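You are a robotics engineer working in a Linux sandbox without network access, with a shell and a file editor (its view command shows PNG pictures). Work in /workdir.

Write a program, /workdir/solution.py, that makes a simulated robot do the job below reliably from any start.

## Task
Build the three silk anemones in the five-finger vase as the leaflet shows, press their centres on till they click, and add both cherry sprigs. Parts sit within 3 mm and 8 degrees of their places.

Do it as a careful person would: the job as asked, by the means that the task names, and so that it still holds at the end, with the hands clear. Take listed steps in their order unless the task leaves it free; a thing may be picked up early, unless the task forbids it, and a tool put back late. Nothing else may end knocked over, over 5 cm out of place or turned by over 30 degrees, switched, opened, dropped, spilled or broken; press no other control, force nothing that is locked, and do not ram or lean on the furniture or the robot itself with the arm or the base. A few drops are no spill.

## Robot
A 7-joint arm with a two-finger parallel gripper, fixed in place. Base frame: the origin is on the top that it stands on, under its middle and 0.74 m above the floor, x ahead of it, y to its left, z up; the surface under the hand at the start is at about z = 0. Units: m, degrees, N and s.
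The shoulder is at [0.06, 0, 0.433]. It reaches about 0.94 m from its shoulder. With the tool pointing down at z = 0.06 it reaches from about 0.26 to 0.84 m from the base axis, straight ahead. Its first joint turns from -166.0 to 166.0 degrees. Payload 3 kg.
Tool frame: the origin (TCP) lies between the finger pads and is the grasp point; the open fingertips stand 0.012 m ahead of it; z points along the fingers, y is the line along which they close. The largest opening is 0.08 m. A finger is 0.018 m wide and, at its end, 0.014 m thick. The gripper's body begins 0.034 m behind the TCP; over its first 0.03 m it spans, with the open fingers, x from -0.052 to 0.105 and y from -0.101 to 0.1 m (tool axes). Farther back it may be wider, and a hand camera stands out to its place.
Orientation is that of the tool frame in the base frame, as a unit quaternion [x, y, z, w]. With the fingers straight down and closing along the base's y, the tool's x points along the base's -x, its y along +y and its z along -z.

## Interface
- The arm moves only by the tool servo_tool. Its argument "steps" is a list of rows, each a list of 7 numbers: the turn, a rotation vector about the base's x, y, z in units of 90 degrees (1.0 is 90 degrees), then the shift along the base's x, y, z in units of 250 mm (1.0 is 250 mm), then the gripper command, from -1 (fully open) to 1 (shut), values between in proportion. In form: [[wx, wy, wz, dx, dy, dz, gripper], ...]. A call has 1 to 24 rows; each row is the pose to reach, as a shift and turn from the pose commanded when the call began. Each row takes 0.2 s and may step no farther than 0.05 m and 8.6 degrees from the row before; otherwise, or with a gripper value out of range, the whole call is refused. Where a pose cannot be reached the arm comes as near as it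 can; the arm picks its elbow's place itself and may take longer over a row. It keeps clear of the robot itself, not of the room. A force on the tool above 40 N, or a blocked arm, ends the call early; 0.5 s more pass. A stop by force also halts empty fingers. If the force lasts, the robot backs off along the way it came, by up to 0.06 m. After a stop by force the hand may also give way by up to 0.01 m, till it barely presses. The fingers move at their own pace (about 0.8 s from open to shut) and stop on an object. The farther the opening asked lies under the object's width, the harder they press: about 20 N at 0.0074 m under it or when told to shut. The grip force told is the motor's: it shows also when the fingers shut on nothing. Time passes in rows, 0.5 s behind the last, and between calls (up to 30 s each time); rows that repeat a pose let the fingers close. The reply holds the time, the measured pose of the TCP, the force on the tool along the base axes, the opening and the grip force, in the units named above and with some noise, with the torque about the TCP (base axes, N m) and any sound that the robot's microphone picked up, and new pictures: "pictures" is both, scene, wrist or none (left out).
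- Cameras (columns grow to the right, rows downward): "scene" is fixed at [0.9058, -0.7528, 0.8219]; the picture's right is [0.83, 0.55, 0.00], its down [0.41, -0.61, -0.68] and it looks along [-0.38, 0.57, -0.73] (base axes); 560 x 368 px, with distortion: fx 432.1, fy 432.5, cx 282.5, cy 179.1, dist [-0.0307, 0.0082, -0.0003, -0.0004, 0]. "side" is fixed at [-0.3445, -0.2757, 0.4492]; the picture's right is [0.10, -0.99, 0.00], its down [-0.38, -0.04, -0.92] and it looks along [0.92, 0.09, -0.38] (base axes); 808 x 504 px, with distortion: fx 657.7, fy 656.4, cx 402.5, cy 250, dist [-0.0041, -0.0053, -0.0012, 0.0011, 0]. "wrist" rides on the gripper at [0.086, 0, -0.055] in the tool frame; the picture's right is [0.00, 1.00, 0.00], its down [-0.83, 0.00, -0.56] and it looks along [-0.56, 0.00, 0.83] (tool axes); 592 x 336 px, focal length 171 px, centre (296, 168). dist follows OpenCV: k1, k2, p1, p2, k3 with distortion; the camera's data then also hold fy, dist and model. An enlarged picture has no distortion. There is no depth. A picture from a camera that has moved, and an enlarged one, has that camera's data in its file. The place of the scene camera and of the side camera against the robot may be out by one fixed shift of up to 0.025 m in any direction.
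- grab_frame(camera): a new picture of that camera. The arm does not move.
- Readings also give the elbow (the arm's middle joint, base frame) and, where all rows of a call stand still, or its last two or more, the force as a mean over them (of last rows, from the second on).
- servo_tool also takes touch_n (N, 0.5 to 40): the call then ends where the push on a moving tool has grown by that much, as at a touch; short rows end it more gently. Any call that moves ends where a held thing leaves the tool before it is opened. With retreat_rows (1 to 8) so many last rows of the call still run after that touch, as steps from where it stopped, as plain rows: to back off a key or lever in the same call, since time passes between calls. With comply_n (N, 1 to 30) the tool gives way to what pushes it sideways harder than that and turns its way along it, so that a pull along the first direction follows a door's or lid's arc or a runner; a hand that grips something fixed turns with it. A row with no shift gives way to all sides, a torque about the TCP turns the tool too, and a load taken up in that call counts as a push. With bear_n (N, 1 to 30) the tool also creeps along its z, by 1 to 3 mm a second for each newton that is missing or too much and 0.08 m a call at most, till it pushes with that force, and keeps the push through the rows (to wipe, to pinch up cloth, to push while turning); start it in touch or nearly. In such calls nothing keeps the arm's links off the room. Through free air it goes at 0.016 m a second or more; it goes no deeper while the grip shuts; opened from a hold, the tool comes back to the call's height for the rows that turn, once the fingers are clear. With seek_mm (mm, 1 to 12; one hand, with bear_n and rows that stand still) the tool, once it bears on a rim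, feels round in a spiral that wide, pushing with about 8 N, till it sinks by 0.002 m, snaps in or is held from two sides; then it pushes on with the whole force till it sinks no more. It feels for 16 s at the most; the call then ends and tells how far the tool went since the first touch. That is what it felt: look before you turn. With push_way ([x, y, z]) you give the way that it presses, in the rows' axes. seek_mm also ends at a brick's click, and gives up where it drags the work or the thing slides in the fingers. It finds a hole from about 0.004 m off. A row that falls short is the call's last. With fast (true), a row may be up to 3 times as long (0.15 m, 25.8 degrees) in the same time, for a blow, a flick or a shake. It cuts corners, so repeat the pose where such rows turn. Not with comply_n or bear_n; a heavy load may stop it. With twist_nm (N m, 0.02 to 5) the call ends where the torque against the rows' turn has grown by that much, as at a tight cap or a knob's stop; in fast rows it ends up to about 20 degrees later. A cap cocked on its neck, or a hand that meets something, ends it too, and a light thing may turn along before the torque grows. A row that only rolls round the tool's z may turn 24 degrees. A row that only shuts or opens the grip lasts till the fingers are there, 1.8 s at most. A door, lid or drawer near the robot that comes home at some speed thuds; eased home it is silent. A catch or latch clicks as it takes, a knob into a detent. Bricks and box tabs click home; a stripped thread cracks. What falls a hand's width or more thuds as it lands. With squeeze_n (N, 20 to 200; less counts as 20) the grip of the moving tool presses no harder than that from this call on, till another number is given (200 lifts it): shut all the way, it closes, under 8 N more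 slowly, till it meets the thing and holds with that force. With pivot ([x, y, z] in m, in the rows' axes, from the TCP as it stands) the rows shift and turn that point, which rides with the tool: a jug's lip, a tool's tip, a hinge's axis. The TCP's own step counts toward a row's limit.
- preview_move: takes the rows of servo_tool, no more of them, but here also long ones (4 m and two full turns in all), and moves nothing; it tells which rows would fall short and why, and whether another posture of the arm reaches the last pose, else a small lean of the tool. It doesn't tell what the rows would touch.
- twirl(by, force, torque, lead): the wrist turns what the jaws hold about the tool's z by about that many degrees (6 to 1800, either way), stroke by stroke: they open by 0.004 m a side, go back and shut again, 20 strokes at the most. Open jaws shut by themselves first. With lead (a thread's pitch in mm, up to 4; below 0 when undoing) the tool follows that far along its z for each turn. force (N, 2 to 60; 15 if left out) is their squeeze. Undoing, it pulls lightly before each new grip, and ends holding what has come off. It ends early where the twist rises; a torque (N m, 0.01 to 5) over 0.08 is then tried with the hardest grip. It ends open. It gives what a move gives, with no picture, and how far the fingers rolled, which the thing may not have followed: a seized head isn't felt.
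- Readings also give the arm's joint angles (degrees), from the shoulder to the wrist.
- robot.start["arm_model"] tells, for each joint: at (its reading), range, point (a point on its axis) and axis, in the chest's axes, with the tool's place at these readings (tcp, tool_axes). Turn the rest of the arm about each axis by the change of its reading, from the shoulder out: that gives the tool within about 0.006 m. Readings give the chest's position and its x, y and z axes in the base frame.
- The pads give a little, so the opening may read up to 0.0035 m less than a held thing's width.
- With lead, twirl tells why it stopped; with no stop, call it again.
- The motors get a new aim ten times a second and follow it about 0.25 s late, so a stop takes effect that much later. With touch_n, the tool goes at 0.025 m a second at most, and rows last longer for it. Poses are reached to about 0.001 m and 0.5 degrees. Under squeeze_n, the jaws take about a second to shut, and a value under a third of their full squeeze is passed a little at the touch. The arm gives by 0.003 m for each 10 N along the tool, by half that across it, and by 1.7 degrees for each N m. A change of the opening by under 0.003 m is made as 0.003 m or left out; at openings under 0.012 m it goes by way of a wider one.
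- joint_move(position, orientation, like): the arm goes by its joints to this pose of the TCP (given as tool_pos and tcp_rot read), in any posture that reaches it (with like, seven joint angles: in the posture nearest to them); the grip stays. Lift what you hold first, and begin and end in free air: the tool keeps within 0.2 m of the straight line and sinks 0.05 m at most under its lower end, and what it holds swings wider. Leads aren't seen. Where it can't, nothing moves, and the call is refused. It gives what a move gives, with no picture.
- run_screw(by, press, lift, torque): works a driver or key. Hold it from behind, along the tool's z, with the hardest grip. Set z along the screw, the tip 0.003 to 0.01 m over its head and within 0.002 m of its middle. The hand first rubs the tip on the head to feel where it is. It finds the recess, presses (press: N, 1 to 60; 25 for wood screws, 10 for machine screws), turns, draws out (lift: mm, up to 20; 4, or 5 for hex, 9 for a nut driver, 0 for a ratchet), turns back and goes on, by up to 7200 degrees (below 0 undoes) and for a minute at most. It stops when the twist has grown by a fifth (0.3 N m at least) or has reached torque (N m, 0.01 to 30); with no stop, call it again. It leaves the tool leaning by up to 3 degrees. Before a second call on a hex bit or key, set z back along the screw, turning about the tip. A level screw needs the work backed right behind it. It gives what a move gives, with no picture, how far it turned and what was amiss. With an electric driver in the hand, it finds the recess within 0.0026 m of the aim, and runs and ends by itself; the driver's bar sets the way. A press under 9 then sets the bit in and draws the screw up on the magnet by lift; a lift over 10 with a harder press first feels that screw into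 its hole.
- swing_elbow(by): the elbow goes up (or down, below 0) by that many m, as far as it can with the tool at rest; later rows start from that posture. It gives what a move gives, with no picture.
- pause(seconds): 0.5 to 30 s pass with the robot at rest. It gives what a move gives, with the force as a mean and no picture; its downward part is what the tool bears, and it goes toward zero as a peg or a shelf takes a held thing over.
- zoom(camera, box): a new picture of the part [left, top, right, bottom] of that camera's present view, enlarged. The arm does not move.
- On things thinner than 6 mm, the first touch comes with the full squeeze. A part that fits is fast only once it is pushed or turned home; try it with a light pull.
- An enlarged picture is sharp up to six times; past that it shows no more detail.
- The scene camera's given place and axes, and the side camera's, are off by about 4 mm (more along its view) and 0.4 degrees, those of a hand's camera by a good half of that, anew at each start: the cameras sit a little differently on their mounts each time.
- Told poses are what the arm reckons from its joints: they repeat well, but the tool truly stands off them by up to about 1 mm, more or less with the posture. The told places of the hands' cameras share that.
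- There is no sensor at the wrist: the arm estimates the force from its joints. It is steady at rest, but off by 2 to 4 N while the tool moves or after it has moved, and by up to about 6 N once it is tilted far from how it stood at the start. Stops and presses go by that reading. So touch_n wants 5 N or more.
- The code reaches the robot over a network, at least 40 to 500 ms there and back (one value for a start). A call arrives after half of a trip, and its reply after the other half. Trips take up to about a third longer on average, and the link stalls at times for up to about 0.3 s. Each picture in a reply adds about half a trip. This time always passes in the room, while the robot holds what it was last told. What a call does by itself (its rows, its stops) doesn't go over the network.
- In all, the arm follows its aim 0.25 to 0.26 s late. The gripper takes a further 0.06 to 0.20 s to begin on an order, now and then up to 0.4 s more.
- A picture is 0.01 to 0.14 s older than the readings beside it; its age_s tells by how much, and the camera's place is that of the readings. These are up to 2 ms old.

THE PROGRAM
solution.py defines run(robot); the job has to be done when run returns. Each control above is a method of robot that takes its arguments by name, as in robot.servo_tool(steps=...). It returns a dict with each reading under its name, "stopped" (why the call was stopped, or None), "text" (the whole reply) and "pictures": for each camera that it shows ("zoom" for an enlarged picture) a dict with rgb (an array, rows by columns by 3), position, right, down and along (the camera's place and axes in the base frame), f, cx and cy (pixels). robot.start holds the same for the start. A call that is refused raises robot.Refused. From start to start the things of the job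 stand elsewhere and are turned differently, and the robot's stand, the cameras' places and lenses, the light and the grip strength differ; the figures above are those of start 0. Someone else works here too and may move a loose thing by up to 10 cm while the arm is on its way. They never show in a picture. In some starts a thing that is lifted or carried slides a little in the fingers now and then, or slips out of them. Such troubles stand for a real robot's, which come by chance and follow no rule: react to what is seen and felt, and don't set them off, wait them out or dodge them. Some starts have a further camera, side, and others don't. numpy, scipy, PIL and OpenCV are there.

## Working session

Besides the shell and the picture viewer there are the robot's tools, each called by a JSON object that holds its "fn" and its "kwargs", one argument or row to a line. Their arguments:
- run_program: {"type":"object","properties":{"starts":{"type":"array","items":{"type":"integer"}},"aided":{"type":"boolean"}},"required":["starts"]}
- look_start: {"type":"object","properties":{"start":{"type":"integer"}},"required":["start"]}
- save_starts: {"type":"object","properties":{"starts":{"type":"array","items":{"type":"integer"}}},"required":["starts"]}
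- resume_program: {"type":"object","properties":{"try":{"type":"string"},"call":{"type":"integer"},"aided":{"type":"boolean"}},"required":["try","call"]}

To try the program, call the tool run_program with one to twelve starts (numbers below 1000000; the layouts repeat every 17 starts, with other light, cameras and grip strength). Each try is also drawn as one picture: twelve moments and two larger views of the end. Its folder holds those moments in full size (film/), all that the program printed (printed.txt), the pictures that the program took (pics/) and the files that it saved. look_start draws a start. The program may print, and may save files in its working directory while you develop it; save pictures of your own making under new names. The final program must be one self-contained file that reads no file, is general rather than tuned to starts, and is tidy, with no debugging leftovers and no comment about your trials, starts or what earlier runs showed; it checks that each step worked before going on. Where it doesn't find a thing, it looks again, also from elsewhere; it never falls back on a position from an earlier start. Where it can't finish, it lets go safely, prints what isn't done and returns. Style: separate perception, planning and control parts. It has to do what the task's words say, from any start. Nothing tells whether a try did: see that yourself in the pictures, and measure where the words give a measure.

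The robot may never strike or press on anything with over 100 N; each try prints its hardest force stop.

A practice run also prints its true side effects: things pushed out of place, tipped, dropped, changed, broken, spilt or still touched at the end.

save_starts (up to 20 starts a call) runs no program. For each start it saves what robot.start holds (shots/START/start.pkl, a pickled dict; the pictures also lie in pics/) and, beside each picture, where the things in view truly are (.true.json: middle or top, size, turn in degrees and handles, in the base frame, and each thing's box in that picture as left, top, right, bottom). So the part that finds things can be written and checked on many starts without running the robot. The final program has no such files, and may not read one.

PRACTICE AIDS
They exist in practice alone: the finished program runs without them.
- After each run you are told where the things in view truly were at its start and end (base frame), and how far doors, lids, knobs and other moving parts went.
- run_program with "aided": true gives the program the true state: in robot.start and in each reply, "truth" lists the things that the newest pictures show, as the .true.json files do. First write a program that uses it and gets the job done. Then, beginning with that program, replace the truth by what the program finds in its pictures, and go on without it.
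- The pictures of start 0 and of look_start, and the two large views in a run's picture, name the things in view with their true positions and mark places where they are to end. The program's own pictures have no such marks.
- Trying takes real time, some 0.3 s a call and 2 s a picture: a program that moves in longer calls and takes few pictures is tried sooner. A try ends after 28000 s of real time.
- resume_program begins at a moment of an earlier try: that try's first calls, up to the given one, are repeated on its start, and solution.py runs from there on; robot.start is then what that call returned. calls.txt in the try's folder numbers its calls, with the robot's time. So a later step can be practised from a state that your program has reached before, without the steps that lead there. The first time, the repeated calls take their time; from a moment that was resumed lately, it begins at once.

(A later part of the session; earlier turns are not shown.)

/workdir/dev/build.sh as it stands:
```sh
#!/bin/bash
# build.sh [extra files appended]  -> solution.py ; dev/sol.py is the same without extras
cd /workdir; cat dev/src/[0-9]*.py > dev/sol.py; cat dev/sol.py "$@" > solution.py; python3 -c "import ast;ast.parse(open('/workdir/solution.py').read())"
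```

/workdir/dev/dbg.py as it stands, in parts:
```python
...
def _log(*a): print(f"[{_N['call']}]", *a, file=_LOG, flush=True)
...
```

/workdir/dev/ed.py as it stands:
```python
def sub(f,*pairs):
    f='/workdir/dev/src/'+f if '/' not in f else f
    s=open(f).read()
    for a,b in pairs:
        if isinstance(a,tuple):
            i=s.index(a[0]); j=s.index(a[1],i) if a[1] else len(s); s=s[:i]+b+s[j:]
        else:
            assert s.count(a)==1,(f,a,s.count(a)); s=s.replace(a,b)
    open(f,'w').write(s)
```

```bash
cd /workdir/dev; cat src/00_head.py; sed -n 300,368p src/50_task.py; cat src/40_control.py src/42_mover.py
```

```text
"""Builds three silk anemones and two cherry sprigs in a five-finger vase."""
from contextlib import suppress
from dataclasses import dataclass, field, replace
from functools import cached_property
from itertools import chain, product

import cv2
import numpy as np
from scipy import ndimage
from scipy.optimize import minimize
from scipy.sparse.csgraph import dijkstra
from scipy.spatial import cKDTree
from scipy.spatial.distance import cdist
from scipy.spatial.transform import Rotation
                if not self.lookout.sees_home(step.tube, part, from_sides=True):
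                    scene.stacks[step.tube].pop()
            self.restock(trouble.part.kind, trouble.part.colour, trouble.near)

    def do_step(self, step):
        """Returns None when the step is done, else what kept it from being done."""
        trouble, self.failed_grasps, self.failed_placings, self.arm.clicked = None, [], [], False
        for _ in range(self.ATTEMPTS):
            try:
                if trouble:
                    self.mend(trouble, step)
                    trouble = None
                if not self.placed(step) and self.mover.part is None:
                    self.take(step)
                if self.mover.part is not None:
                    self.place(step)
                if self.placed(step):
                    if step.kind is CENTRE and not self.arm.clicked:
                        self.press(step.tube)
                    return None
            except Lost as lost:
                return lost
            except Trouble as new:
                trouble = new
        return trouble or Trouble("it can't be taken so that it would go on")

    def empty_hand(self):
        """Put down whatever the hand still holds: on a free place, else gently on what lies under it."""
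        arm, mover = self.arm, self.mover
        with suppress(Trouble):
            if mover.part is not None:
                self.set_down()
        with suppress(Trouble):
            if mover.part is not None:
                start = arm.aim
                arm.line(start.shifted(UP * (0.02 - start.p[2])), touch_n=6)
                mover.let_go()
                arm.line(start)

    def prepare(self):
        self.lookout.survey(self.first_pictures)
        try:
            for step in STEPS:
                self.restock(step.kind, step.colour)
            self.clear_tight_places()
        except Trouble:
            self.empty_hand()

    def run(self):
        try:
            self.prepare()
        except Trouble as trouble:
            return print(f"Nothing is done: {trouble}.")
        spoilt = set()
        for step in STEPS:
            trouble = "the part under it is lacking" if step.tube in spoilt else self.do_step(step)
            self.todo.remove(step)
            if trouble:
                spoilt.add(step.tube)
                self.empty_hand()
                print(f"Not done: the {step}: {trouble}.")
        with suppress(Trouble):
            self.mover.withdraw()
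        if not spoilt:
            print("Done: three anemones and two sprigs stand in the vase.")


def run(robot):
    Job(robot).run()

# ======================================================================================
# Control: moving
# ======================================================================================

class Trouble(Exception):
    """A step didn't work out."""


class Missing(Trouble):
    """A part isn't where it was thought to be; it may lie near this place."""

    def __init__(self, part, near):
        super().__init__(f"the {part} isn't where it should be")
        self.part, self.near = part, near


class Lost(Trouble):
    """A part is nowhere that the hand could take it from."""


class VaseMoved(Trouble):
    """The vase doesn't show where it was."""


class Arm:
    """The robot's controls in metres and poses, with the pose it was last told kept track of."""

    FULL_OPENING, SHUT = 0.08, 0.001
    FINEST = 5500.0      # pixels for a metre; finer pictures show more than the known shapes hold

    def __init__(self, robot):
        self.robot = robot
        self.clicked = self.touched = False
        self._read(robot.start)
        self.aim = self.pose
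        self.asked = min(self.opening, self.FULL_OPENING)
        self.camera_error, self.cast = np.zeros(6), None
        self.lens = Picture(robot.start["pictures"]["wrist"])
        self.mount = Pose(self.pose.to_tool(self.lens.eye), self.pose.R.T @ self.lens.R)

    def _read(self, reply):
        self.pose = Pose(np.array(reply["tool_pos"], float), Rotation.from_quat(reply["tcp_rot"]).as_matrix())
        self.q = np.radians(reply["joint angles"])
        self.opening = reply["grip_width"]
        self.force = np.array(reply["contact_force"], float)
        self.slipped = "left the tool" in reply["text"]
        self.clicked |= "snap" in reply["text"]

    def _servo(self, rows, end, **options):
        """Send the rows; True if all of them ran."""
        before = self.pose, self.q
        reply = self.robot.servo_tool(steps=[[float(x) for x in row] for row in rows], **options)
        self._read(reply)
        if "arm was blocked" in reply["text"]:
            self.joint_move(*before)
            raise Trouble("the arm is blocked")
        self.touched = bool(reply["stopped"]) and not self.slipped
        cut_short = bool(reply["stopped"]) or "out of reach" in reply["text"]
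        give = 0.003 + 0.0004 * np.linalg.norm(self.force)
        if cut_short or np.linalg.norm(self.pose.p - end.p) > give:
            self.aim = self.pose
            return False
        self.aim = end
        return True

    def _rows(self, target, step):
        shift, spin = target.p - self.aim.p, rotvec_of(target.R @ self.aim.R.T)
        count = max(1, int(np.ceil(max(np.linalg.norm(shift) / step, np.degrees(np.linalg.norm(spin)) / 6))))
        grip = float(np.clip(1 - 2 * self.asked / self.FULL_OPENING, -1, 1))
        shares = np.arange(1, count + 1) / count
        return [[*(spin * s / (np.pi / 2)), *(shift * s / 0.25), grip] for s in shares], shift, spin

    def line(self, target, step=0.02, rest=1, **options):
        """Straight move; False if a touch, a force or the arm's reach ended it early."""
        while True:
            rows, shift, spin = self._rows(target, step)
            if len(rows) + rest <= 24:
                return self._servo(rows + rows[-1:] * rest, target, **options)
            share = min(20, len(rows) - 1) / len(rows)
            end = Pose(self.aim.p + shift * share, turn(spin * share) @ self.aim.R)
            if not self._servo(rows[:min(20, len(rows) - 1)], end, **options):
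                return False

    def settle(self, target, within=0.0003, tries=3):
        """Go to the target and take out what the joints' friction leaves over."""
        if not self.line(target):
            return False
        for _ in range(tries):
            miss = target.p - self.pose.p
            if np.linalg.norm(miss) < within * 1.5:
                break
            if not self.line(self.aim.shifted(miss * 0.8)):
                return False
        return True

    def grip(self, opening, **options):
        self.asked = opening
        self.line(self.aim, rest=2, **options)

    def ease_open(self, opening):
        """Open in small steps, so that what was held doesn't follow a finger."""
        widths = np.linspace(self.opening, opening, max(2, int((opening - self.opening) / 0.004) + 1))[1:]
        self.asked = opening
        self._servo([[0] * 6 + [1 - 2 * width / self.FULL_OPENING] for width in (*widths, opening)], self.aim)

    def joint_move(self, pose, q):
        """Whether the arm arrived; None if it refused to go."""
        try:
            reply = self.robot.joint_move(position=[float(x) for x in pose.p],
                                          orientation=[float(x) for x in Rotation.from_matrix(pose.R).as_quat()],
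                                          like=[float(x) for x in np.degrees(q)])
        except self.robot.Refused:
            return None
        self._read(reply)
        arrived = not reply["stopped"] and np.linalg.norm(self.pose.p - pose.p) < 0.004
        self.aim = pose if arrived else self.pose
        return arrived

    def _pixels(self, points):
        self.lens.told = Pose(self.pose.to_base(self.mount.p), self.pose.R @ self.mount.R)
        return np.clip(self.lens.correct(self.camera_error).project(points), 0, self.lens.size)

    def _zoom(self, middle, factor):
        half = self.lens.size / factor / 2
        middle = np.clip(middle, half, self.lens.size - half)
        reply = self.robot.zoom(camera="wrist", box=[float(x) for x in (*(middle - half), *(middle + half))])
        return Picture(reply["pictures"]["zoom"], self.camera_error, self.pose, self.opening, self.cast)

    def look(self, points):
        """A picture of the hand's camera, enlarged so far as these points stay in it."""
        uv = self._pixels(points)
        factor = (self.lens.size / np.maximum(np.ptp(uv, axis=0), 1)).min()
        factor = min(factor, self.FINEST / self.lens.scale(np.mean(points, 0)))
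        return self._zoom((uv.min(0) + uv.max(0)) / 2, np.clip(factor, 1.05, 6.0))

    def look_ahead(self, target):
        """All that the hand's camera sees short of the fingers, round the target."""
        return self._zoom([self._pixels(target)[0], 0.0], 1.56)

    def look_from_afar(self):
        """Pictures of the cameras that are fixed in the room."""
        names = [name for name in self.robot.start["pictures"] if name != "wrist"]
        return [Picture(self.robot.grab_frame(camera=name)["pictures"][name]) for name in names]


class Mover:
    """Takes the hand, with what it holds, through the known scene."""

    def __init__(self, robot, scene):
        self.arm, self.kin, self.scene = Arm(robot), Kinematics(robot.start), scene
        self.planner = Planner(self.kin, self.arm.mount)
        self.part = self.held = None     # what the fingers hold, and its spot in tool axes
        self.trail = []                  # the postures that the arm has passed through

    @property
    def load(self):
        return None if self.part is None else Load(self.part.kind, self.held)

    def space(self, without=()):
        return Space(self.kin, self.scene.spheres(without), self.scene.walls(), self.scene.table)

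    def unknown_space(self):
        """Before the room is known: high over the table, and inside each long edge that may have a wall."""
        table = self.scene.table
        walls = [(table.share(0, side) - side * table.across * 0.02, -side * table.across) for side in (1, -1)]
        walls = [wall for wall in walls
                 if Space(self.kin, [], [wall]).gap(self.arm.q[None], Arm.FULL_OPENING)[0] > -0.06]
        lid = sheet(table.share(-1, -1) + UP * 0.2, *(2 * Table.HALF[:, None] * [table.along, table.across]), 0.08)
        lid = lid[np.linalg.norm((lid - self.kin.shoulder)[:, :2], axis=1) > 0.2]
        return Space(self.kin, balls(lid, 0.06), walls)

    def check_hold(self):
        if self.part is not None and (self.arm.slipped or self.arm.opening < self.part.kind.widths[0]):
            self.arm.grip(0.0)
            if self.arm.opening < Arm.SHUT:
                part, near = self.part, self.held.in_base(self.arm.pose).foot
                self.part = self.held = None
                raise Missing(part, near)

    def let_go(self):
        width = open_width(self.part.kind)
        self.part = self.held = None
        self.arm.ease_open(width)

    def catches(self, part, held):
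        """Shut the fingers to feel whether the part that they let go has stayed between them."""
        self.arm.grip(0.0)
        if self.arm.opening > Arm.SHUT:
            self.part, self.held = part, held
        return self.part is not None

    def rise(self, height):
        self.arm.line(self.arm.aim.shifted(UP * max(height - self.arm.aim.p[2], 0.0)), rest=0)

    def withdraw(self):
        """Take the hand well away from the flowers."""
        arm, yaws = self.arm, YAWS[::2]
        if not self.reach(self.planner.view(self.space(), self.scene.vase.mouth(2).at(0.1), 0.3, yaws, (35, 25, 45),
                                            arm.q, arm.opening, self.load, np.zeros(len(yaws)))):
            self.rise(0.3)

    def reach(self, plan, space=None):
        """Go to the plan's pose in free air; whether there was a way."""
        way = plan and find_way(space or self.space(), self.arm.opening, self.load, self.arm.q, plan.q, self.trail)
        return bool(way) and all(self._hop(q) for q in way)

    def travel(self, plan):
        if not self.reach(plan):
            raise Trouble("no free way for the arm")

    def _hop(self, q, splits=3):
        """One straight move of the joints; in halves where the arm won't take it whole."""
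        arm, pose = self.arm, self.kin.forward(q)
        arrived = arm.joint_move(pose, q)
        if arrived is None and splits:
            return self._hop((arm.q + q) / 2, splits - 1) and self._hop(q, splits - 1)
        if arrived is None:
            arrived = arm.line(pose)
        self.trail.append(arm.q)
        self.check_hold()
        return arrived
```

```bash
cd /workdir/dev; cat src/46_lookout.py; cat dbg.py
```

```text
# ======================================================================================
# Control: looking
# ======================================================================================

class Lookout:
    """Takes the hand's camera to where things can be seen, and keeps the scene up to date."""

    def __init__(self, mover):
        self.mover, self.arm, self.planner, self.scene = mover, mover.arm, mover.planner, mover.scene
        self.overviews = 0

    def look_at(self, part, margin):
        kind, spot = part.kind, part.spot
        return self.arm.look(np.vstack([circle(spot.at(height), spot.axis, kind.radius + margin, 8)
                                        for height in (part.sunk - margin / 2, kind.height + margin / 2)]))

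    def from_sides(self, target, distance, shot, count=2, slants=(25, 15, 35), yaws=YAWS[::2], costs=0.0):
        """Pictures of the target, each from another side."""
        space, pictures, costs = self.mover.space(), [], np.zeros(len(yaws)) + costs
        for _ in range(count + 1):
            plans = (self.planner.view(space, target, distance + farther, yaws, steep, self.arm.q, self.arm.opening,
                                       self.mover.load, costs)
                     for farther, steep in ((0, slants), (0.06, (*slants, 45)), (0.13, (*slants, 45))))
            plan = len(pictures) < count and next(filter(None, plans), None)
            if not plan:
                break
            if self.mover.reach(plan, space):
                pictures.append(shot())
            costs += 20 * np.maximum(heading(yaws) @ unit(plan.ready.R[:, 0] * [-1, -1, 0]) - 0.3, 0)
        return pictures

    # ---- the table as a whole ----

    def overview(self):
        """Pictures of the whole table from high above, from other places than the last time."""
        table, arm, pictures = self.scene.table, self.arm, []
        if self.scene.known:
            space = self.mover.space()
        else:
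            self.mover.rise(0.33)
            space = self.mover.unknown_space()
        outward = np.sign(table.along @ (table.middle - self.mover.kin.shoulder))
        under = ((0.5, 0.3), (0.7, 0.5), (0.35, 0.1))[self.overviews % 3]
        self.overviews += 1
        for place in np.array([(0, 1), (1, 1), (1, -1), (0, -1), (-1, -1), (-1, 1)]) * outward:
            target = table.share(*(place * [0.6, 0.5]))
            plan = self.planner.overhead(space, table.share(*(place * under)), target, table.along * outward,
                                         arm.q, arm.opening, self.mover.load)
            if self.mover.reach(plan, space):
                pictures.append(arm.look_ahead(target))
        if not pictures:
            raise Trouble("the arm can't get above the table")
        return pictures

    def survey(self, first_pictures):
        """Find the table and all that stands on it."""
        scene, arm = self.scene, self.arm
        scene.table = find_table(first_pictures) or find_table(arm.look_from_afar())
        if scene.table is None:
            raise Trouble("the table isn't to be seen")
        for _ in range(4):
            pictures = self.overview()
            arm.cast = np.median([picture.own_cast() for picture in pictures], 0)
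            scene.table = find_table(pictures) or scene.table
            self.note_fixtures(pictures)
            if scene.known and self.locate_vase(calibrate=True):
                break
        else:
            raise Trouble("the vase, the rack and the leaflet aren't all to be seen")
        self.note_fixtures([picture.correct(arm.camera_error) for picture in pictures], keep_vase=True)
        scene.loose += find_loose(pictures, scene.table, scene.screens())
        self.look_at_rack()

    def note_fixtures(self, pictures, keep_vase=False):
        scene = self.scene
        scene.leaflet = find_leaflet(pictures, scene.table) or scene.leaflet
        vase = None if keep_vase else find_vase(pictures, scene.table)
        if vase is not None:
            scene.move_vase(vase)
        rack = find_rack(pictures, scene.table, scene.vase)
        if rack is not None and (scene.rack is None or rack.apart(scene.rack) > 0.012):
            scene.loose = [part for part in scene.loose if not part.sunk] + [
                Part(LONG_STEM, "", rack.hole(index), Rack.DEPTH) for index in range(len(Rack.HOLES))]
        scene.rack = rack or scene.rack

    def look_again(self, doubt_vase=False):
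        """A new overview; whatever has moved is noted anew or forgotten. Returns its pictures."""
        scene = self.scene
        pictures = self.overview()
        vase = find_vase(pictures, scene.table)
        moved = vase is not None and vase.apart(scene.vase) > 0.012
        self.note_fixtures(pictures, keep_vase=not moved)
        scene.loose = [part for part in scene.loose if not shows_gone(part, pictures)]
        if moved or doubt_vase:
            self.locate_vase()
        return pictures

    def locate_vase(self, calibrate=False):
        """Measure the vase from several sides, and with it how the hand's camera sits; whether all views agree."""
        scene, arm, vase = self.scene, self.arm, self.scene.vase
        turns = np.radians(np.arange(0, 360, 15))
        pictures = self.from_sides(vase.mouth(2).foot, 0.15 if calibrate else 0.27,
                                   lambda: arm.look(vase.spheres()[-70:, :3]), 4 if calibrate else 2, (35, 25, 15),
                                   vase.yaw + np.pi / 4 + turns, 0.5 * np.abs(np.sin(2 * turns)))
        if not pictures:
            return False
        vase, fit = fit_vase(vase, pictures, 0.012, np.array([0.003] * 3 + [0.12] * 3) * calibrate,
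                             [tube for tube, stack in enumerate(scene.stacks) if stack],
                             scene.screens([vase] + [part for part in scene.loose if not part.colour]))
        if min(fit.supports) < 0.35 or any(bare_views(pictures, vase.mouth(tube).foot) for tube in (0, 4)):
            return False
        arm.camera_error = fit.camera_error
        scene.move_vase(vase)
        return True

    def look_at_rack(self):
        """Note anew what stands in the rack."""
        scene, rack = self.scene, self.scene.rack
        corners = rack.place([(along, 0, height) for along in (-0.11, 0.11) for height in (0.0, 0.17)])
        turns = np.radians([side + turn_ for side in (90, 270) for turn_ in (0, -20, 20, -40, 40)])
        pictures = self.from_sides(corners.mean(0), 0.27, lambda: self.arm.look(corners), 1, (40, 30),
                                   rack.yaw + turns, np.abs(np.cos(turns)))
        if pictures:
            scene.loose = [part for part in scene.loose if not part.sunk] + find_racked(pictures, rack)

    # ---- a part that has gone astray ----

    def find(self, kind, colour, near=None):
        """Look for one more such part: in the rack, round a place, then all over the table."""
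        scene, arm, tried = self.scene, self.arm, []
        count = len(scene.stock(kind, colour))
        looks = [self.look_again, self.look_again]
        if near is not None:
            near = near * [1, 1, 0]
            looks.insert(0, lambda: self.from_sides(near, 0.33, lambda: arm.look_ahead(near), slants=(10, 20, 30)))
        for look in looks:
            if kind in RODS:
                self.look_at_rack()
            if len(scene.stock(kind, colour)) > count:
                return True
            places = stray_places(kind, colour, look(), scene.table, scene.screens())
            for place in [place for place in places
                          if all(np.linalg.norm(place - other) > 0.008 for other in tried)][:3]:
                tried.append(place)
                if self.examine(kind, colour, place):
                    return True
        return False

    def examine(self, kind, colour, place):
        """Look closely at a place; whether a part lies there that wasn't known."""
        scene, target = self.scene, place + UP * 0.008
        distance, size = (0.24, 0.1) if kind in RODS else (0.19, kind.radius + 0.025)
        pictures = self.from_sides(target, distance, lambda: self.arm.look(circle(target, UP, size, 8)))
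        if pictures and kind not in RODS:
            place = next((other for other in stray_places(kind, colour, pictures, scene.table, scene.screens())
                          if np.linalg.norm(other - place) < 0.03), place)
        part = pictures and fit_fallen(kind, colour, resting_spots(kind, place, pictures), pictures, scene.screens())
        if not part or any(np.linalg.norm(part.middle - other.middle) < 0.008 for other in scene.stock(kind, colour)):
            return False
        scene.loose.append(part)
        return True

    # ---- close looks from where the hand is ----

    def measure(self, part, radius):
        """Look at a part that rests on the table or in the rack; whether it is there, as far as that shows."""
        picture, upright = self.look_at(part, radius), part.spot.axis[2] > 0.9
        spot, fit = fit_resting(part, picture, radius, self.scene.screens([part]))
        if fit.support >= (SURE if upright else 0.3) and fit.visible > 0.1:
            part.spot = spot
            return True
        if part.kind is SPRIG:
            return blossoms_show(picture, part.spot)
        return radius < 0.005 and (fit.support > 0.25 or fit.visible <= 0.1)

    def confirm(self, part):
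        """Measure a part from two sides on which nothing hides it."""
        shown = self.from_sides(part.middle, 0.15 + part.kind.height / 2, lambda: self.measure(part, 0.012))
        if not (shown and all(shown)):
            raise Missing(part, part.middle)

    def measure_held(self):
        """Look at the held part: how far it has moved in the fingers, None if it can't be made out."""
        mover, part, before = self.mover, self.mover.part, self.mover.held
        part.spot, part.sunk = before.in_base(self.arm.pose), 0.0
        spot, fit = fit_held(part, self.look_at(part, 0.008), self.scene.screens([self.scene.vase]))
        if fit.support < (0.3 if part.kind in RODS else SURE):
            return None
        part.spot, mover.held = spot, spot.in_tool(self.arm.pose)
        return np.linalg.norm(mover.held.foot - before.foot) + 0.03 * np.linalg.norm(mover.held.axis - before.axis)

    def measure_entry(self, tube):
        """Look at the mouth or the pin that the held part goes to; None if its place shows without it."""
        scene, stack, entry = self.scene, self.scene.stacks[tube], self.scene.entry(tube)
        blockers = np.vstack([scene.screens(stack + [scene.vase]), self.mover.part.spheres()])
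        if not stack:
            spot, fit = fit_mouth(entry, [self.arm.look(circle(entry.foot, entry.axis, 0.025, 8))], 0.005, blockers)
            return entry if fit.visible < 0.1 else spot if fit.support > 0.3 else None
        picture = self.arm.look(np.vstack([circle(entry.at(z), entry.axis, 0.018, 8) for z in (0.004, -0.035)]))
        fit = fit_pin(stack, [picture], 0.005, blockers)
        if fit.support <= 0.3:
            return None
        scene.move_stack(tube, fit.move)
        return scene.entry(tube)

    def still_holds(self, tube, depth):
        """Whether the held part, this deep under its entry, is still where it was in the fingers."""
        scene, part = self.scene, self.mover.part
        shown = replace(part, spot=self.mover.held.in_base(self.arm.pose), sunk=max(depth, 0.0) * (part.kind in RODS))
        picture = self.look_at(shown, 0.025 if part.kind in RODS else 0.008)
        return still_held(shown, picture, scene.screens(scene.stacks[tube] + [scene.vase]))

    def sees_home(self, tube, part, from_sides=False):
        """Whether the part shows at its seat, from where the hand is or from two other sides."""
        scene, stack = self.scene, self.scene.stacks[tube]
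        if from_sides:
            pictures = self.from_sides(part.spot.at(part.kind.height), 0.14, lambda: self.look_at(part, 0.01))
        else:
            pictures = [self.look_at(part, 0.01)]
        return bool(pictures) and sits_home(part, stack, pictures, scene.screens(stack + [scene.vase]))


# ---------------- development hooks ----------------
import pickle as _pk, time as _t, traceback as _tb, re as _re, sys as _sys
np.set_printoptions(precision=2, suppress=True, linewidth=200)
_N = {'pic': 0, 'call': -1, 'job': None}
_LOG = open('log.txt', 'w')
def _log(*a): print(f"[{_N['call']}]", *a, file=_LOG, flush=True)
_zoom0 = Arm._zoom
def _zoom1(self, *a):
    p = _zoom0(self, *a); _N['pic'] += 1; _N['call'] += 1; p.n = _N['pic']
    d = dict(p.data); d['rgb'] = cv2.imencode('.png', np.asarray(d['rgb']))[1]
    _pk.dump((d, p.tool.p, p.tool.R, p.opening, p.error, p.cast), open(f"p{p.n:03d}.pkl", 'wb'))
    return p
Arm._zoom = _zoom1
_read0 = Arm._read
def _read1(self, r):
    _read0(self, r); _N['call'] += 1; _N['truth'] = r.get('truth') or _N.get('truth')
    t = r['text']
    t = _re.sub('the force on the tool changed by as much.*', 'TOUCH', t)
    rest = [l for l in t.split('\n') if not _re.match(r'(stops so far|joints allow|mean force|clock|tool_pos|tcp_rot|contact_force|moment|grip_width|gripper_force|joint angles|elbow|chest)', l) and l.strip()]
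    if rest and _N['call'] > 0: _log('   ~', ' | '.join(rest)[:260], 'F', self.force)
Arm._read = _read1
_run0 = Fit.run
def _run1(self, radius):
    _run0(self, radius)
    who = _sys._getframe(1).f_code.co_name + '<' + _sys._getframe(2).f_code.co_name
    x = self.x * self.spread
    _log('  fit', who, [getattr(p, 'n', 0) for p in self.pictures], 'sup %.2f vis %.2f' % (self.support, self.visible), x[:3] * 1e3, np.degrees(x[3:6]), *([np.round(self.supports, 2)] if len(self.pictures) > 1 else []), *((x[6:9] * 1e3, np.degrees(x[9:])) if self.spread[6:].any() else ()))
    for p in self.pictures:
        im = p.rgb.copy()
        for e in self._edges(p):
            for u, v in p.project(e.points): cv2.circle(im, (int(u), int(v)), 0, (255, 0, 255) if e.rough else (255, 255, 0), -1)
        cv2.putText(im, f"{getattr(p, 'n', 0)} {who} {self.support:.2f}", (4, 328), 0, 0.5, (255, 255, 0), 1)
        cv2.imwrite(f"f{getattr(p, 'n', 0):03d}.png", im[:, :, ::-1])
    return self
Fit.run = _run1
def _wrap(name, before=None, after=None):
    cls = next((c for c in (Job, Lookout, Mover) if hasattr(c, name)), None)
    f = getattr(cls, name)
    def g(self, *a, **k):
        if before: _log(name, before(self, *a, **k))
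        try: r = f(self, *a, **k)
        except Trouble as e:
            if not getattr(e, 'seen', 0): _log('!!', name, type(e).__name__, e); e.seen = 1
            raise
        out = after and after(self, r)
        if out: _log(*((out,) if out.startswith('!!') else (name, '->', out)))
        return r
    setattr(cls, name, g)
def _state(self, step):
    _pk.dump(_dump(self), open(f"state{_N['call']:04d}.pkl", 'wb'))
    return f"{step.tube} {step.kind.name} {step.colour} cpu {_t.process_time():.0f}"
def _dump(j):
    s = j.scene
    P = lambda p: (p.kind.name, p.colour, p.spot.foot, p.spot.axis, p.sunk)
    return dict(table=vars(s.table), **{k: getattr(s, k) and (getattr(s, k).middle, getattr(s, k).yaw) for k in ('vase', 'rack', 'leaflet')},
                loose=[P(p) for p in s.loose], stacks=[[P(p) for p in st] for st in s.stacks], err=j.arm.camera_error, q=j.arm.q, cast=j.arm.cast)
_wrap('do_step', _state, lambda j, r: r and f"!! GAVE UP {r}")
_loose = lambda j, r: '; '.join(f"{p} {(p.spot.foot[:2]*1e3).round()}" + ('' if p.spot.axis[2] > 0.9 else f" ax {p.spot.axis.round(1)}") for p in j.scene.loose)
_wrap('survey', None, lambda j, r: _loose(j, r) + f" vase {j.scene.vase}")
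_wrap('pick', lambda j, p, plan, *a: f"{p} {p.spot.foot*1e3} pitch {pitch_of(p.spot.in_tool(plan.work)):.0f} cost {plan.cost:.2f} q {np.degrees(plan.q).round()}", lambda j, r: j.mover.held and f"w {j.arm.opening*1e3:.1f} held {j.mover.held.foot*1e3} {j.mover.held.axis}")
_wrap('measure_held', None, lambda j, r: '!! held not seen' if r is None else ('!! slid ' if r > 0.004 else '') + f"{r*1e3:.1f} w {j.arm.opening*1e3:.1f} held {j.mover.held.foot*1e3} {j.mover.held.axis}")
_wrap('set_down', lambda j: f"!! {j.mover.part}")
for _n in ('place', 'press', 'travel', 'take', 'check_hold', 'bring', 'shift', 'overview'): _wrap(_n)
for _n in ('measure_entry', 'still_holds', 'sees_home', 'insert', 'release', 'locate_vase', 'reach'): _wrap(_n, None, lambda j, r, n=_n: not r and f"!! {n} false")
_wrap('find', lambda j, k, c, near=None: f"!! {c} {k.name} {near}", lambda j, r: f"{r}"); _wrap('look_again', lambda j, **k: '!!', _loose)
_wrap('examine', lambda j, k, c, place: place * 1e3)
_runjob = run
class _Proxy:
    def __init__(s, r): s.r = r
    def __getattr__(s, n):
        f = getattr(s.r, n)
        if n in ('start', 'Refused'): return f
        def g(**k):
            try: out = f(**k)
            except s.r.Refused as e:
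                _log('REFUSED', n, str(e)[:60], np.round(k.get('like', 0))); raise
            if n in ('grab_frame', 'preview_move'): _N['call'] += 1
            if n == 'servo_tool' and _N.get('last'):
                a, b = _N['last'], out
                de, dp = (np.linalg.norm(np.subtract(a[x], b[x])) for x in ('elbow', 'tool_pos'))
                if de > dp + 0.04: _log('   !! elbow swung', round(de, 3), round(dp, 3), np.round(a['joint angles']), np.round(b['joint angles']))
            if 'elbow' in out: _N['last'] = {x: out[x] for x in ('elbow', 'tool_pos', 'joint angles')}
            if n == 'joint_move':
                d = np.array(out['joint angles']) - k['like']
                if np.abs(d[[1, 3, 5]]).max() > 8 or np.abs(d).max() > 30: _log('   posture off', np.round(k['like']), np.round(d))
            return out
        return g
def run(robot):
    try: _runjob(_Proxy(robot))
    except Exception: _log(_tb.format_exc()[-1500:]); print('EXC', _tb.format_exc()[-60:])
```

```bash
cd /workdir/dev; cat src/26_parts.py
```

```text
def rod_edges(picture, spot, pieces, low, **traits):
    """The silhouette of convex pieces on one axis, from a height up; each piece has a weight."""
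    edges = []
    for outline, weight in pieces:
        if outline[-1][0] > low + 0.002:
            cut = ((low, outline[0][1]),) + outline[1:] if outline[0][0] < low else outline
            edge = outline_edge(picture, spot, cut, **traits)
            keep = (edge.points - spot.foot) @ spot.axis > (low + 0.0005 if low else -1)
            for other, _ in pieces:
                if other is not outline and other[-1][0] > low + 0.002:
                    keep &= ~covered(picture, edge.points, spot, other)
            edges.append(replace(edge.only(keep), weight=weight))
    return edges


def foot_edge(picture, kind, spot):
    """The end of a rod, as far as it shows past the rod's wider top."""
    top, traits = (kind.outline[2:], {"darker": True}) if kind is SPRIG else (kind.outline[1:], {"colour": "green"})
    edge = circle_edge(picture, spot, 0.0005, SHAFT_RADIUS, 36, **traits)
    down = unit(picture.project(spot.foot) - picture.project(spot.at(0.01)))
    edge = replace(edge.only(edge.normals @ down > 0.4), weight=0.4)
    return edge.only(~covered(picture, edge.points, spot, top) & ~picture.behind_hand(edge.points))


def foot_shows(picture, kind, spot, blockers):
    edge = foot_edge(picture, kind, spot)
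    edge = edge.only(~hidden_by(blockers, picture.eye, edge.points))
    if edge.weight < 0.2 or not picture.inside(picture.project(edge.points), 3).all():
        return False
    found, strength = nearest_steps(picture, edge, 1.5)
    if edge.colour:
        strength *= 1 - picture.sample(picture.colour(edge.colour), found + 4 * edge.normals)
    return strength.mean() > 0.45


def stick_edges(picture, part, spot):
    """The edges of a stem or a sprig; where it stands in a hole, that hole's rim is one of them."""
    kind = part.kind
    if part.sunk:
        end = circle_edge(picture, spot, part.sunk, Rack.BORE_RADIUS, 24, darker=True, weight=0.5)
        end = end.only(~covered(picture, end.points, spot, ((part.sunk, SHAFT_RADIUS), (0.06, SHAFT_RADIUS)), 0.0)
                       & ~covered(picture, end.points, spot, kind.outline[2:], 0.002))
    else:
        end = foot_edge(picture, kind, spot)
    if kind in STEMS:
        shaft, collar, pin = ((0, SHAFT_RADIUS), kind.outline[1]), kind.outline[1:4], kind.outline[4:]
        return [end] + rod_edges(picture, spot, [(shaft, 0.35), (collar, 0.3), (pin, 0.35)], part.sunk, colour="green")
    head = outline_edge(picture, spot, kind.outline[2:], colour="pink", weight=0.3, rough=True)
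    shaft = rod_edges(picture, spot, [(((0, 0.0037), (0.066, SHAFT_RADIUS)), 0.9)], part.sunk, darker=True)[0]
    return [end, head, shaft.only(~covered(picture, shaft.points, spot, kind.outline[2:], 0.003))]


def centre_edges(picture, spot):
    """Its string of gold beads, and its dark outline away from them."""
    beads = circle_edge(picture, spot, BEADS_HEIGHT, BEADS_RADIUS, 48, colour="gold", beads=True, weight=0.7)
    body = outline_edge(picture, spot, CENTRE.outline, darker=True, weight=0.8)
    heights = (body.points - spot.foot) @ spot.axis
    return [beads.only(~hidden_by(balls(spot.at(np.array([0.006, 0.0115])), 0.0085), picture.eye, beads.points)),
            body.only((heights < 0.006) | (heights > 0.0145)), replace(body, rough=True, weight=0.3)]


def part_edges(picture, part, spot):
    """The edges of a part at this spot."""
    kind = part.kind
    if kind in RODS:
        return stick_edges(picture, part, spot)
    if kind is CENTRE:
        return centre_edges(picture, spot)
    facing = unit(picture.eye - spot.foot) @ spot.axis
    weight = min(1, 2 * abs(facing))
    hole = circle_edge(picture, spot, kind.rise if facing > 0 else COUNTERSINK, HOLE_RADIUS, 24,
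                       darker=True, weight=0.4 * weight)
    if kind is CALYX and facing < -0.4:
        return [circle_edge(picture, spot, *kind.outline[1], 64, colour="green", weight=0.4), hole,
                circle_edge(picture, spot, 0.0, HOLE_RADIUS + COUNTERSINK, 32, weight=0.2)]
    if kind is CALYX:
        rim = (circle_edge(picture, spot, kind.rise, 0.0135, 64) if facing > 0.4
               else outline_edge(picture, spot, kind.outline))
        return [replace(rim, colour="green", weight=0.6), hole]
    hub = circle_edge(picture, spot, kind.rise if facing > 0 else 0.0, HUB_RADIUS, 48, weight=0.6 * weight)
    petals = outline_edge(picture, spot, [(height - 0.001, radius - 0.001) for height, radius in kind.outline[1:]],
                          colour=part.colour if part.colour in COLOURS else "plain", weight=0.6, rough=True)
    return [petals] + [edge.only(seen_through(picture, edge.points, spot, kind.height - 0.001, kind.radius - 0.001)
                                 | (facing < 0)) for edge in (hub, hole)]


def fit_part(part, pictures, frame, spread, radius, blockers=()):
    """Where the pictures show the part, and the fit."""
    fit = Fit(lambda picture, move: part_edges(picture, part, part.spot.in_base(move)),
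              pictures, frame, spread, blockers=blockers).run(radius)
    return part.spot.in_base(fit.move), fit


def fit_resting(part, picture, radius, blockers):
    """Fit a part on the table or in the rack; a rod that has dropped back into its hole may lean there."""
    upright = part.spot.axis[2] > 0.9
    lean, spin = 1.5 if part.sunk else 0.0, 0.0 if upright else 4.0
    frame = Pose(part.spot.at(part.sunk) if upright else part.middle, np.eye(3))

    def fit_at(spot):
        return fit_part(replace(part, spot=spot), [picture], frame, [radius / 2, radius / 2, 0.0002, lean, lean, spin],
                        radius, blockers)
    first = fit_at(part.spot)
    if not part.sunk or first[1].support > 0.6:
        return first
    axes = unit(UP + heading(YAWS[::4]) * np.tan(np.radians(Rack.LEAN)))
    best = max((fit_at(Spot(frame.p - axis * part.sunk, axis)) for axis in axes), key=lambda found: found[1].score)
    return best if best[1].score > first[1].score + 0.15 else first


def blossoms_show(picture, spot):
    """Whether a sprig's head shows at this spot; from above it hides the shaft."""
    return np.mean(picture.colour_at("pink", circle(spot.at(0.1), spot.axis, 0.006, 16), 0.0)) > 0.4


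def fit_from(part, start, picture, spread, radius, blockers=()):
    """Fit a held part, beginning with it at this spot."""
    fit = Fit(lambda picture, move: part_edges(picture, part, start.in_base(move)), [picture], picture.tool, spread,
              blockers=blockers)
    fit.search(radius).refine((9, 7, 6, 5, 4, 3, 2.5, 2))
    return start.in_base(fit.move), fit


def swung(spot, tool, roll, swing):
    """The spot turned between the fingers by these degrees."""
    R = turn(tool.R @ np.radians([roll, swing, 0]))
    return spot.in_base(Pose(tool.p - R @ tool.p, R))


def slid(kind, spot, picture, length):
    """A held rod slid down by this length and swung so that its foot shows at the same place."""
    sight, grip = unit(spot.foot - picture.eye), spot.at(kind.hold)
    foot = spot.foot + sight * length / max(-sight @ spot.axis, 0.3)
    return Spot(foot, unit(grip - foot))


def fit_held_rod(part, picture, blockers):
    """The nearest swing at which the rod's foot shows; a stem's collar then tells how far it has slid."""
    def sound(found):
        return found[1].support > SURE and foot_shows(picture, part.kind, found[0], blockers)
    first = fit_part(part, [picture], picture.tool, [0.001, 0.0007, 0.001, 1.5, 2, 0], 0.005, blockers)
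    others = (fit_from(part, swung(part.spot, picture.tool, 0, swing), picture, [0.002, 0.002, 0.004, 3, 3, 0], 0.004,
                       blockers) for size in range(0, 28, 3) for swing in {size, -size})
    spot, fit = best = next(filter(sound, chain([first], others)), first)
    if part.kind in STEMS and fit.support < 0.8:
        for length in (-0.008, -0.004, 0.004, 0.008, 0.012, 0.016):
            other = fit_from(part, slid(part.kind, spot, picture, length), picture, [0.001] * 3 + [1, 1, 0], 0.002,
                             blockers)
            if sound(other) and other[1].support > max(fit.support + 0.12, best[1].support):
                best = other
    return best


def fit_held(part, picture, blockers):
    """Where the part sits in the fingers; it may have slid or swung since it was last seen."""
    if part.kind in RODS:
        return fit_held_rod(part, picture, blockers)
    spot, best = fit_part(part, [picture], picture.tool, [0.002, 0.0007, 0.001, 1.5, 4, 0], 0.005)
    score = best.score + 0.06
    for roll, swing in [(roll, swing) for swing in (0, -16, 16, -32, 32) for roll in (0, -12, 12)]:
        if best.support > 0.72:
            break
        other, fit = fit_from(part, swung(part.spot, picture.tool, roll, swing), picture,
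                              [0.005, 0.002, 0.005, 12, 12, 0], 0.012)
        if fit.score - 0.002 * abs(swing) > score:
            spot, best, score = other, fit, fit.score - 0.002 * abs(swing)
    return spot, best


def shaft_share(part, picture, points, blockers):
    """The share of these places at which a rod like this one shows; a half if they are out of sight."""
    points = points[~picture.behind_hand(points, 0.0015) & ~hidden_by(blockers, picture.eye, points)
                    & picture.inside(picture.project(points))]
    if len(points) < 3:
        return 0.5
    if part.kind in STEMS:
        return np.mean(picture.colour_at("green", points) > 0.4)
    side = unit(np.cross(part.spot.axis, picture.eye - points[0])) * 0.0065
    middle, left, right, bark = (picture.sample(picture.tones, picture.project(where))[:, 2] for where in (
        points, points - side, points + side, part.spot.at(part.sunk + np.linspace(0.002, 0.03, 15))))
    stands_out = (middle < np.minimum(left, right) - 0.15) | (middle < np.maximum(left, right) - 0.6)
    return np.mean(stands_out & (middle < np.percentile(bark, 80) + 0.25) | (picture.colour_at("pink", points) > 0.4))


def still_held(part, picture, blockers):
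    """False where the picture shows that the held part has left its spot: a rod has to end where it should."""
    if part.kind in RODS:
        end, axis = part.spot.at(part.sunk), part.spot.axis
        beyond = unit(np.cross(axis, np.cross(picture.eye - end, axis)))
        own, past = (shaft_share(part, picture, segment(end + way * near, end + way * far, 0.0007), blockers)
                     for way, near, far in ((axis, 0.002, 0.012), (beyond, 0.0075, 0.011)))
        _log("SHOWN", own, past)
        return own >= 0.5 >= past
    spot, fit = fit_part(part, [picture], picture.tool, [0.002, 0.001, 0.001, 3, 4, 0], 0.005)
    return fit.support > 0.3 and np.linalg.norm(np.cross(spot.foot - part.spot.foot, part.spot.axis)) < 0.003


def fit_mouth(mouth, pictures, radius, blockers=()):
    fit = Fit(lambda picture, move: mouth_edges(picture, mouth.in_base(move)), pictures,
              Pose(mouth.foot, np.eye(3)), [radius / 2, radius / 2, 0.0002, 0, 0, 0], blockers=blockers).run(radius)
    return mouth.in_base(fit.move), fit


def fit_pin(stack, pictures, radius, blockers=()):
    """Fit the stem by its pin and by the topmost of the parts on it."""
    stem, top = stack[0], stack[-1]

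    def edges_of(picture, move):
        spot = stem.spot.in_base(move)
        if top is stem:
            return part_edges(picture, stem, spot)
        pin = stem.kind.outline[4:]
        low = (top.spot.at(top.kind.rise) - stem.spot.foot) @ stem.spot.axis
        edges = rod_edges(picture, spot, [(pin, 1.0)], low, colour="green")
        return edges + [replace(edge, weight=edge.weight * 0.5).only(~covered(picture, edge.points, spot, pin))
                        for edge in part_edges(picture, top, top.spot.in_base(move))]
    frame = Pose(stem.spot.at(stem.sunk), frame_about(stem.spot.axis))
    spread = [radius / 4, radius / 4, 0.0003, 0.7, 0.7, 0]
    return max((Fit(edges_of, pictures, frame, spread, blockers=blockers).run(reach) for reach in (radius, radius / 3)),
               key=lambda fit: fit.support)


def sits_home(part, stack, pictures, blockers):
    """Whether the pictures show the part at its spot on top of the stack, or in the empty tube."""
    if part.kind is SPRIG:
        return all(blossoms_show(picture, part.spot) for picture in pictures)
    frame = Pose(part.spot.at(part.sunk), frame_about(part.spot.axis))
    if part.kind in STEMS:
        return fit_part(part, pictures, frame, [0.0005, 0.0005, 0.002, 1, 1, 0], 0.006, blockers)[1].support > 0.35
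    stem, bare = stack[0], part.kind is not CENTRE

    def edges_of(picture, move):
        return [edge.only(~(bare & covered(picture, edge.points, stem.spot, stem.kind.outline[4:])))
                for edge in part_edges(picture, part, part.spot.in_base(move))]
    aside = 0.0004 * len(pictures)
    fit = Fit(edges_of, pictures, frame, [aside, aside, 0.004, 2, 2, 0], blockers=blockers).run(0.006)
    spot = part.spot.in_base(fit.move)
    height = (spot.foot - part.spot.foot) @ part.spot.axis
    _log("SEAT", part, round(height * 1000, 2), angle_between(spot.axis, part.spot.axis).round(1), round(fit.support, 2))
    return (fit.support > 0.35 and angle_between(spot.axis, part.spot.axis) < 10
            and (abs(height) < 0.0023 if bare else -0.004 < height < 0.008))


def resting_spots(kind, place, pictures):
    """The ways in which a part that shows at this place may lie there, the likeliest first."""
    if kind in RODS:
        seen_at, test = (0.092, ("bark", 0.005, 0.06)) if kind is SPRIG else (kind.height / 2, ("green", 0.01, 0.11))
        spots = [Spot(place + UP * 0.006 - axis * seen_at, axis) for axis in heading(np.radians(range(0, 360, 4)))]
        evidence = np.array([rod_evidence(pictures, spot, *test) for spot in spots])
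        evidence = ndimage.gaussian_filter1d(evidence, 1.5, mode="wrap")
        peaks = np.flatnonzero(evidence == ndimage.maximum_filter1d(evidence, 15, mode="wrap"))
        return [Spot(spots[i].at(slide), spots[i].axis)
                for i in peaks[np.argsort(-evidence[peaks])[:2]] for slide in (0.0, -0.022, 0.022)]
    tilts, sides = (np.radians([40, 75, 105, 140]), YAWS[::4]) if kind in RINGS else ([np.pi / 2], YAWS[::2])
    axes = [UP, -UP] + [UP * np.cos(tilt) + side * np.sin(tilt) for tilt in tilts for side in heading(sides)]
    return [resting(kind, place, axis) for axis in axes]


def resting(kind, middle, axis):
    """The spot at which the part lies on the table with its middle over a place."""
    lowest = min(height * axis[2] - radius * np.hypot(*axis[:2]) for height, radius in kind.outline)
    return Spot((middle - axis * kind.height / 2) * [1, 1, 0] - UP * lowest, axis)


def petals_match(ring, pictures):
    """Whether petals of the ring's colour reach as far as its rim, and no farther."""
    def share(grow):
        rim = circle(ring.spot.at(ring.kind.height - 0.002), ring.spot.axis, ring.kind.radius + grow, 24)
        return np.mean([picture.sample(likeness(picture, ring.colour), picture.project(rim)) for picture in pictures])
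    return share(-0.005) > 0.45 > share(0.004)


def fit_fallen(kind, colour, spots, pictures, blockers):
    """The part as it lies, fitted from the best of several first guesses; None if none holds.

    Each picture rates a fit by itself, as views from different postures differ by a millimetre or two.
    """
    found, score = None, 0.3
    spreads = [[0.008, 0.008, 0.001, 1.5, 1.5, 6], [0.008] * 3 + [6] * 3] if kind in RODS else [[0.008] * 3 + [12] * 3]
    for spread, start in product(spreads, spots):
        part = Part(kind, colour, start)
        frame = Pose(part.middle, np.eye(3))
        fit = fit_part(part, pictures, frame, spread, 0.016, blockers)[1]
        part.spot = start.in_base(fit.refine((6, 5, 4, 3, 2.5, 2)).move)
        views = [fit_part(part, [picture], frame, [0.001] * 3 + [2] * 3, 0.003, blockers)[1] for picture in pictures]
        lowest = part.spheres()[:, 2].min()
        rating = np.mean([view.score for view in views]) - 30 * max(lowest - 0.003, -0.002 - lowest, 0.0)
        if (rating > score and min(view.support for view in views) > 0.25
                and (kind not in RINGS or petals_match(part, pictures))):
            found, score = part, rating
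        if score > 0.75:
            break
    if found and found.spheres()[:, 2].min() < 0.003:
        axis = found.spot.axis
        found.spot = resting(kind, found.middle, UP * np.sign(axis[2]) if abs(axis[2]) > 0.985 else axis)
    _log("FALLEN", kind.name, found and (found.middle * 1000, found.spot.axis), round(score, 2))
    return found


# ======================================================================================
# Perception: what is known of the room
# ======================================================================================

@dataclass
class Scene:
    table: Table = None
    vase: Vase = None
    rack: Rack = None
    leaflet: Leaflet = None
    loose: list = field(default_factory=list)
    stacks: list = field(default_factory=lambda: [[] for _ in range(5)])   # what each tube holds, from below

    @property
    def parts(self):
        return self.loose + [part for stack in self.stacks for part in stack]

    @property
    def known(self):
        return all(thing is not None for thing in (self.vase, self.rack, self.leaflet))

    def stock(self, kind, colour):
        return [part for part in self.loose if part.kind is kind and part.colour == colour]

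    def spheres(self, without=()):
        things = [thing for thing in [self.vase, self.rack, self.leaflet] + self.parts
                  if thing is not None and not any(thing is other for other in without)]
        return np.vstack([thing.spheres() for thing in things])

    def screens(self, without=()):
        """What may hide a thing from the camera."""
        return np.vstack([robot_stand(), self.spheres(without) + [0, 0, 0, 0.001]])

    def walls(self):
        """The room's walls run along the table behind the leaflet and past the end it stands at."""
        table = self.table
        along, across, _ = np.sign(table.local(self.leaflet.middle + self.leaflet.across * Leaflet.DEPTH))
        plate = np.array(STAND)[CORNERS, np.arange(3)]
        end = max(Table.HALF[0] + 0.07, (along * table.local(plate)[:, 0]).max() + 0.03)
        return [(table.share(0, across), -across * table.across),
                (table.place([along * end, 0, 0]), -along * table.along)]

    def entry(self, tube):
        """What the next part of this tube goes to first: the mouth, or the tip of the stem's pin."""
        stack = self.stacks[tube]
        return Spot(stack[0].spot.at(stack[0].kind.height), stack[0].spot.axis) if stack else self.vase.mouth(tube)

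    def seat(self, tube, kind):
        """Where the next part of this tube belongs."""
        stack = self.stacks[tube]
        if not stack:
            mouth = self.vase.mouth(tube)
            return Spot(mouth.at(-Vase.DEPTH), mouth.axis)
        stem = stack[0]
        below = sum(part.kind.rise + part.kind.play for part in stack)
        return Spot(stem.spot.at(stem.kind.height - PIN_LENGTH + below + kind.play), stem.spot.axis)

    def move_stack(self, tube, move):
        for part in self.stacks[tube]:
            part.spot = part.spot.in_base(move)

    def move_vase(self, vase):
        """The vase is the same either way round; it keeps the nearer of the two headings."""
        self.vase = self.vase or vase
        spin = turn(UP * ((vase.yaw - self.vase.yaw + np.pi / 2) % np.pi - np.pi / 2))
        move = Pose(vase.middle - spin @ self.vase.middle, spin)
        self.vase = Vase(vase.middle, self.vase.yaw + rotvec_of(spin)[2])
        for tube in range(5):
            self.move_stack(tube, move)
```

```bash
cd /workdir/dev; grep -n "_log" src/*.py | cut -c1-60; sed -i '/^ *_log(/d' src/26_parts.py src/50_task.py; cat >> dbg.py <<'E'
_ff = fit_fallen
def fit_fallen(kind, *a):
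    f = _ff(kind, *a); _log("FALLEN", kind.name, f and (f.middle * 1000, f.spot.axis)); return f
E
./build.sh dev/dbg.py; awk 'length>120{print FILENAME":"FNR": "length}' src/*.py; cat > lint.py <<'E'
import ast,re,collections
src=open('/workdir/dev/sol.py').read(); t=ast.parse(src)
names=collections.Counter(re.findall(r'[A-Za-z_]\w*',src))
for n in ast.walk(t):
    if isinstance(n,(ast.FunctionDef,ast.ClassDef)) and names[n.name]<2 and not n.name.startswith('__'): print('unused def',n.name)
    if isinstance(n,ast.Name) and isinstance(n.ctx,ast.Store) and names[n.id]<2: print('unused name',n.id,n.lineno)
    if isinstance(n,ast.Attribute) and isinstance(n.ctx,ast.Store) and names[n.attr]<2: print('unused attr',n.attr,n.lineno)
    if isinstance(n,(ast.Import,ast.ImportFrom)):
        for a in n.names:
            if names[a.asname or a.name]<2: print('unused import',a.name)
    if isinstance(n,ast.FunctionDef):
        loads={x.id for x in ast.walk(n) if isinstance(x,ast.Name) and isinstance(x.ctx,ast.Load)}
        for x in ast.walk(n):
            if isinstance(x,ast.Name) and isinstance(x.ctx,ast.Store) and x.id not in loads and x.id!='_': print('unused local',n.name,x.id)
        for a in n.args.args:
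            if a.arg not in loads and a.arg not in('self','cls'): print('unused arg',n.name,a.arg)
print(len(src.splitlines()),'lines',len(src),'chars')
E
python3 lint.py; awk 'length>120' src/*.py
```

```text
src/26_parts.py:194:        _log("SHOWN", own, past)
src/26_parts.py:241:    _log("SEAT", part, round(height * 10
src/26_parts.py:298:    _log("FALLEN", kind.name, found and 
src/50_task.py:227:            _log("DEPTH", mover.part, tub
src/50_task.py:278:            _log("PRESS", force, ((arm.po
src/24_fit.py:189: 121
2871 lines 142284 chars
            change = -np.linalg.solve(slope.T @ (trust[:, None] * slope) + np.eye(12), slope.T @ (trust * miss) + self.x)
```

```bash
cd /workdir/dev; python3 - <<'E'
from ed import sub
sub('24_fit.py',("            change = -np.linalg.solve(slope.T @ (trust[:, None] * slope) + np.eye(12), slope.T @ (trust * miss) + self.x)",
"            weighted = slope.T * trust\n            change = -np.linalg.solve(weighted @ slope + np.eye(12), weighted @ miss + self.x)"))
E
./build.sh dev/dbg.py; sed -n 175,200p src/24_fit.py; cat rep.py | head -50
```

```text
        def misses(x):
            move = self._move(x)
            if self.spread[6:].any():
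                for picture in self.pictures:
                    picture.correct(self.first_error + (x * self.spread)[6:])
            return np.concatenate([np.sum((picture.project(move.to_base(points)) - found) * normals, 1)
                                   for points, (picture, _, found, normals, _) in zip(unmoved, matches)])
        miss = misses(self.x)
        slope = np.stack([(misses(self.x + 1e-3 * nudge) - miss) / 1e-3 if spread else 0 * miss
                          for nudge, spread in zip(np.eye(12), self.spread)], 1)
        change = np.zeros(12)
        for _ in range(6):
            trust = weights * 24 / (1 + ((miss + slope @ change) / tolerance) ** 2) / tolerance ** 2
            weighted = slope.T * trust
            change = -np.linalg.solve(weighted @ slope + np.eye(12), weighted @ miss + self.x)
        self.x = self.x + change
        return misses(self.x)

    def search(self, radius):
        """Coarse step: shift the edges as a whole, by up to this many metres."""
        matches = []
        for picture in self.pictures:
            edges = self._edges(picture)
            if edges:
                points = np.vstack([edge.points for edge in edges])
"""rep.py run... : short report of events in the runs' logs"""
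import sys,glob,re
for r in sys.argv[1:]:
  for d in sorted(glob.glob(f'/workdir/runs/{int(r):03d}_*' if r.isdigit() else f'/workdir/runs/{r}')):
    L=open(d+'/log.txt').read().split('\n'); step=''; out=[]; low=[]; last=None
    for l in L:
        m=re.match(r'\[(\d+)\] (.*)',l)
        if not m: continue
        n,t=m.groups(); t=t.strip()
        if t.startswith('do_step '): step=t[8:].split(' cpu')[0]; continue
        bad='!!' in t or t.startswith(('FALLEN','Traceback','posture off')) or ('heard' in t and 'snap' not in t) or (t.startswith('~') and 'TOUCH' not in t and 'snap' not in t)
        if t.startswith('DEPTH'):
            v=[float(x) for x in re.findall(r'-?\d+\.\d+',t)]; bad=v[1]-v[0]>2.5
        if t.startswith('PRESS'): bad=not t.startswith(('PRESS 12','PRESS 16'))
        m=re.match(r'fit (\S+) (\[.*?\]) sup (\S+)',t)
        if m and float(m[3])<0.45 and not re.search('fit_held|fit_fallen',m[1]): low.append(f"{m[1].replace('fit_','').replace('measure','m').replace('part<','')}{m[2]}{m[3]}")
        if bad:
            t=re.sub(r' +',' ',t.replace('!! ','').replace('; the commanded pose is now the measured one',''))[:90]
            if step!=last: out.append(f"\n  {step}:"); last=step
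            out.append(f" [{n}] {t};")
    print(d.split('/')[-1], '' if 'Traceback' not in '\n'.join(L) else L[-3][:120], ''.join(out))
    if low: print('  low:',' '.join(low))
```

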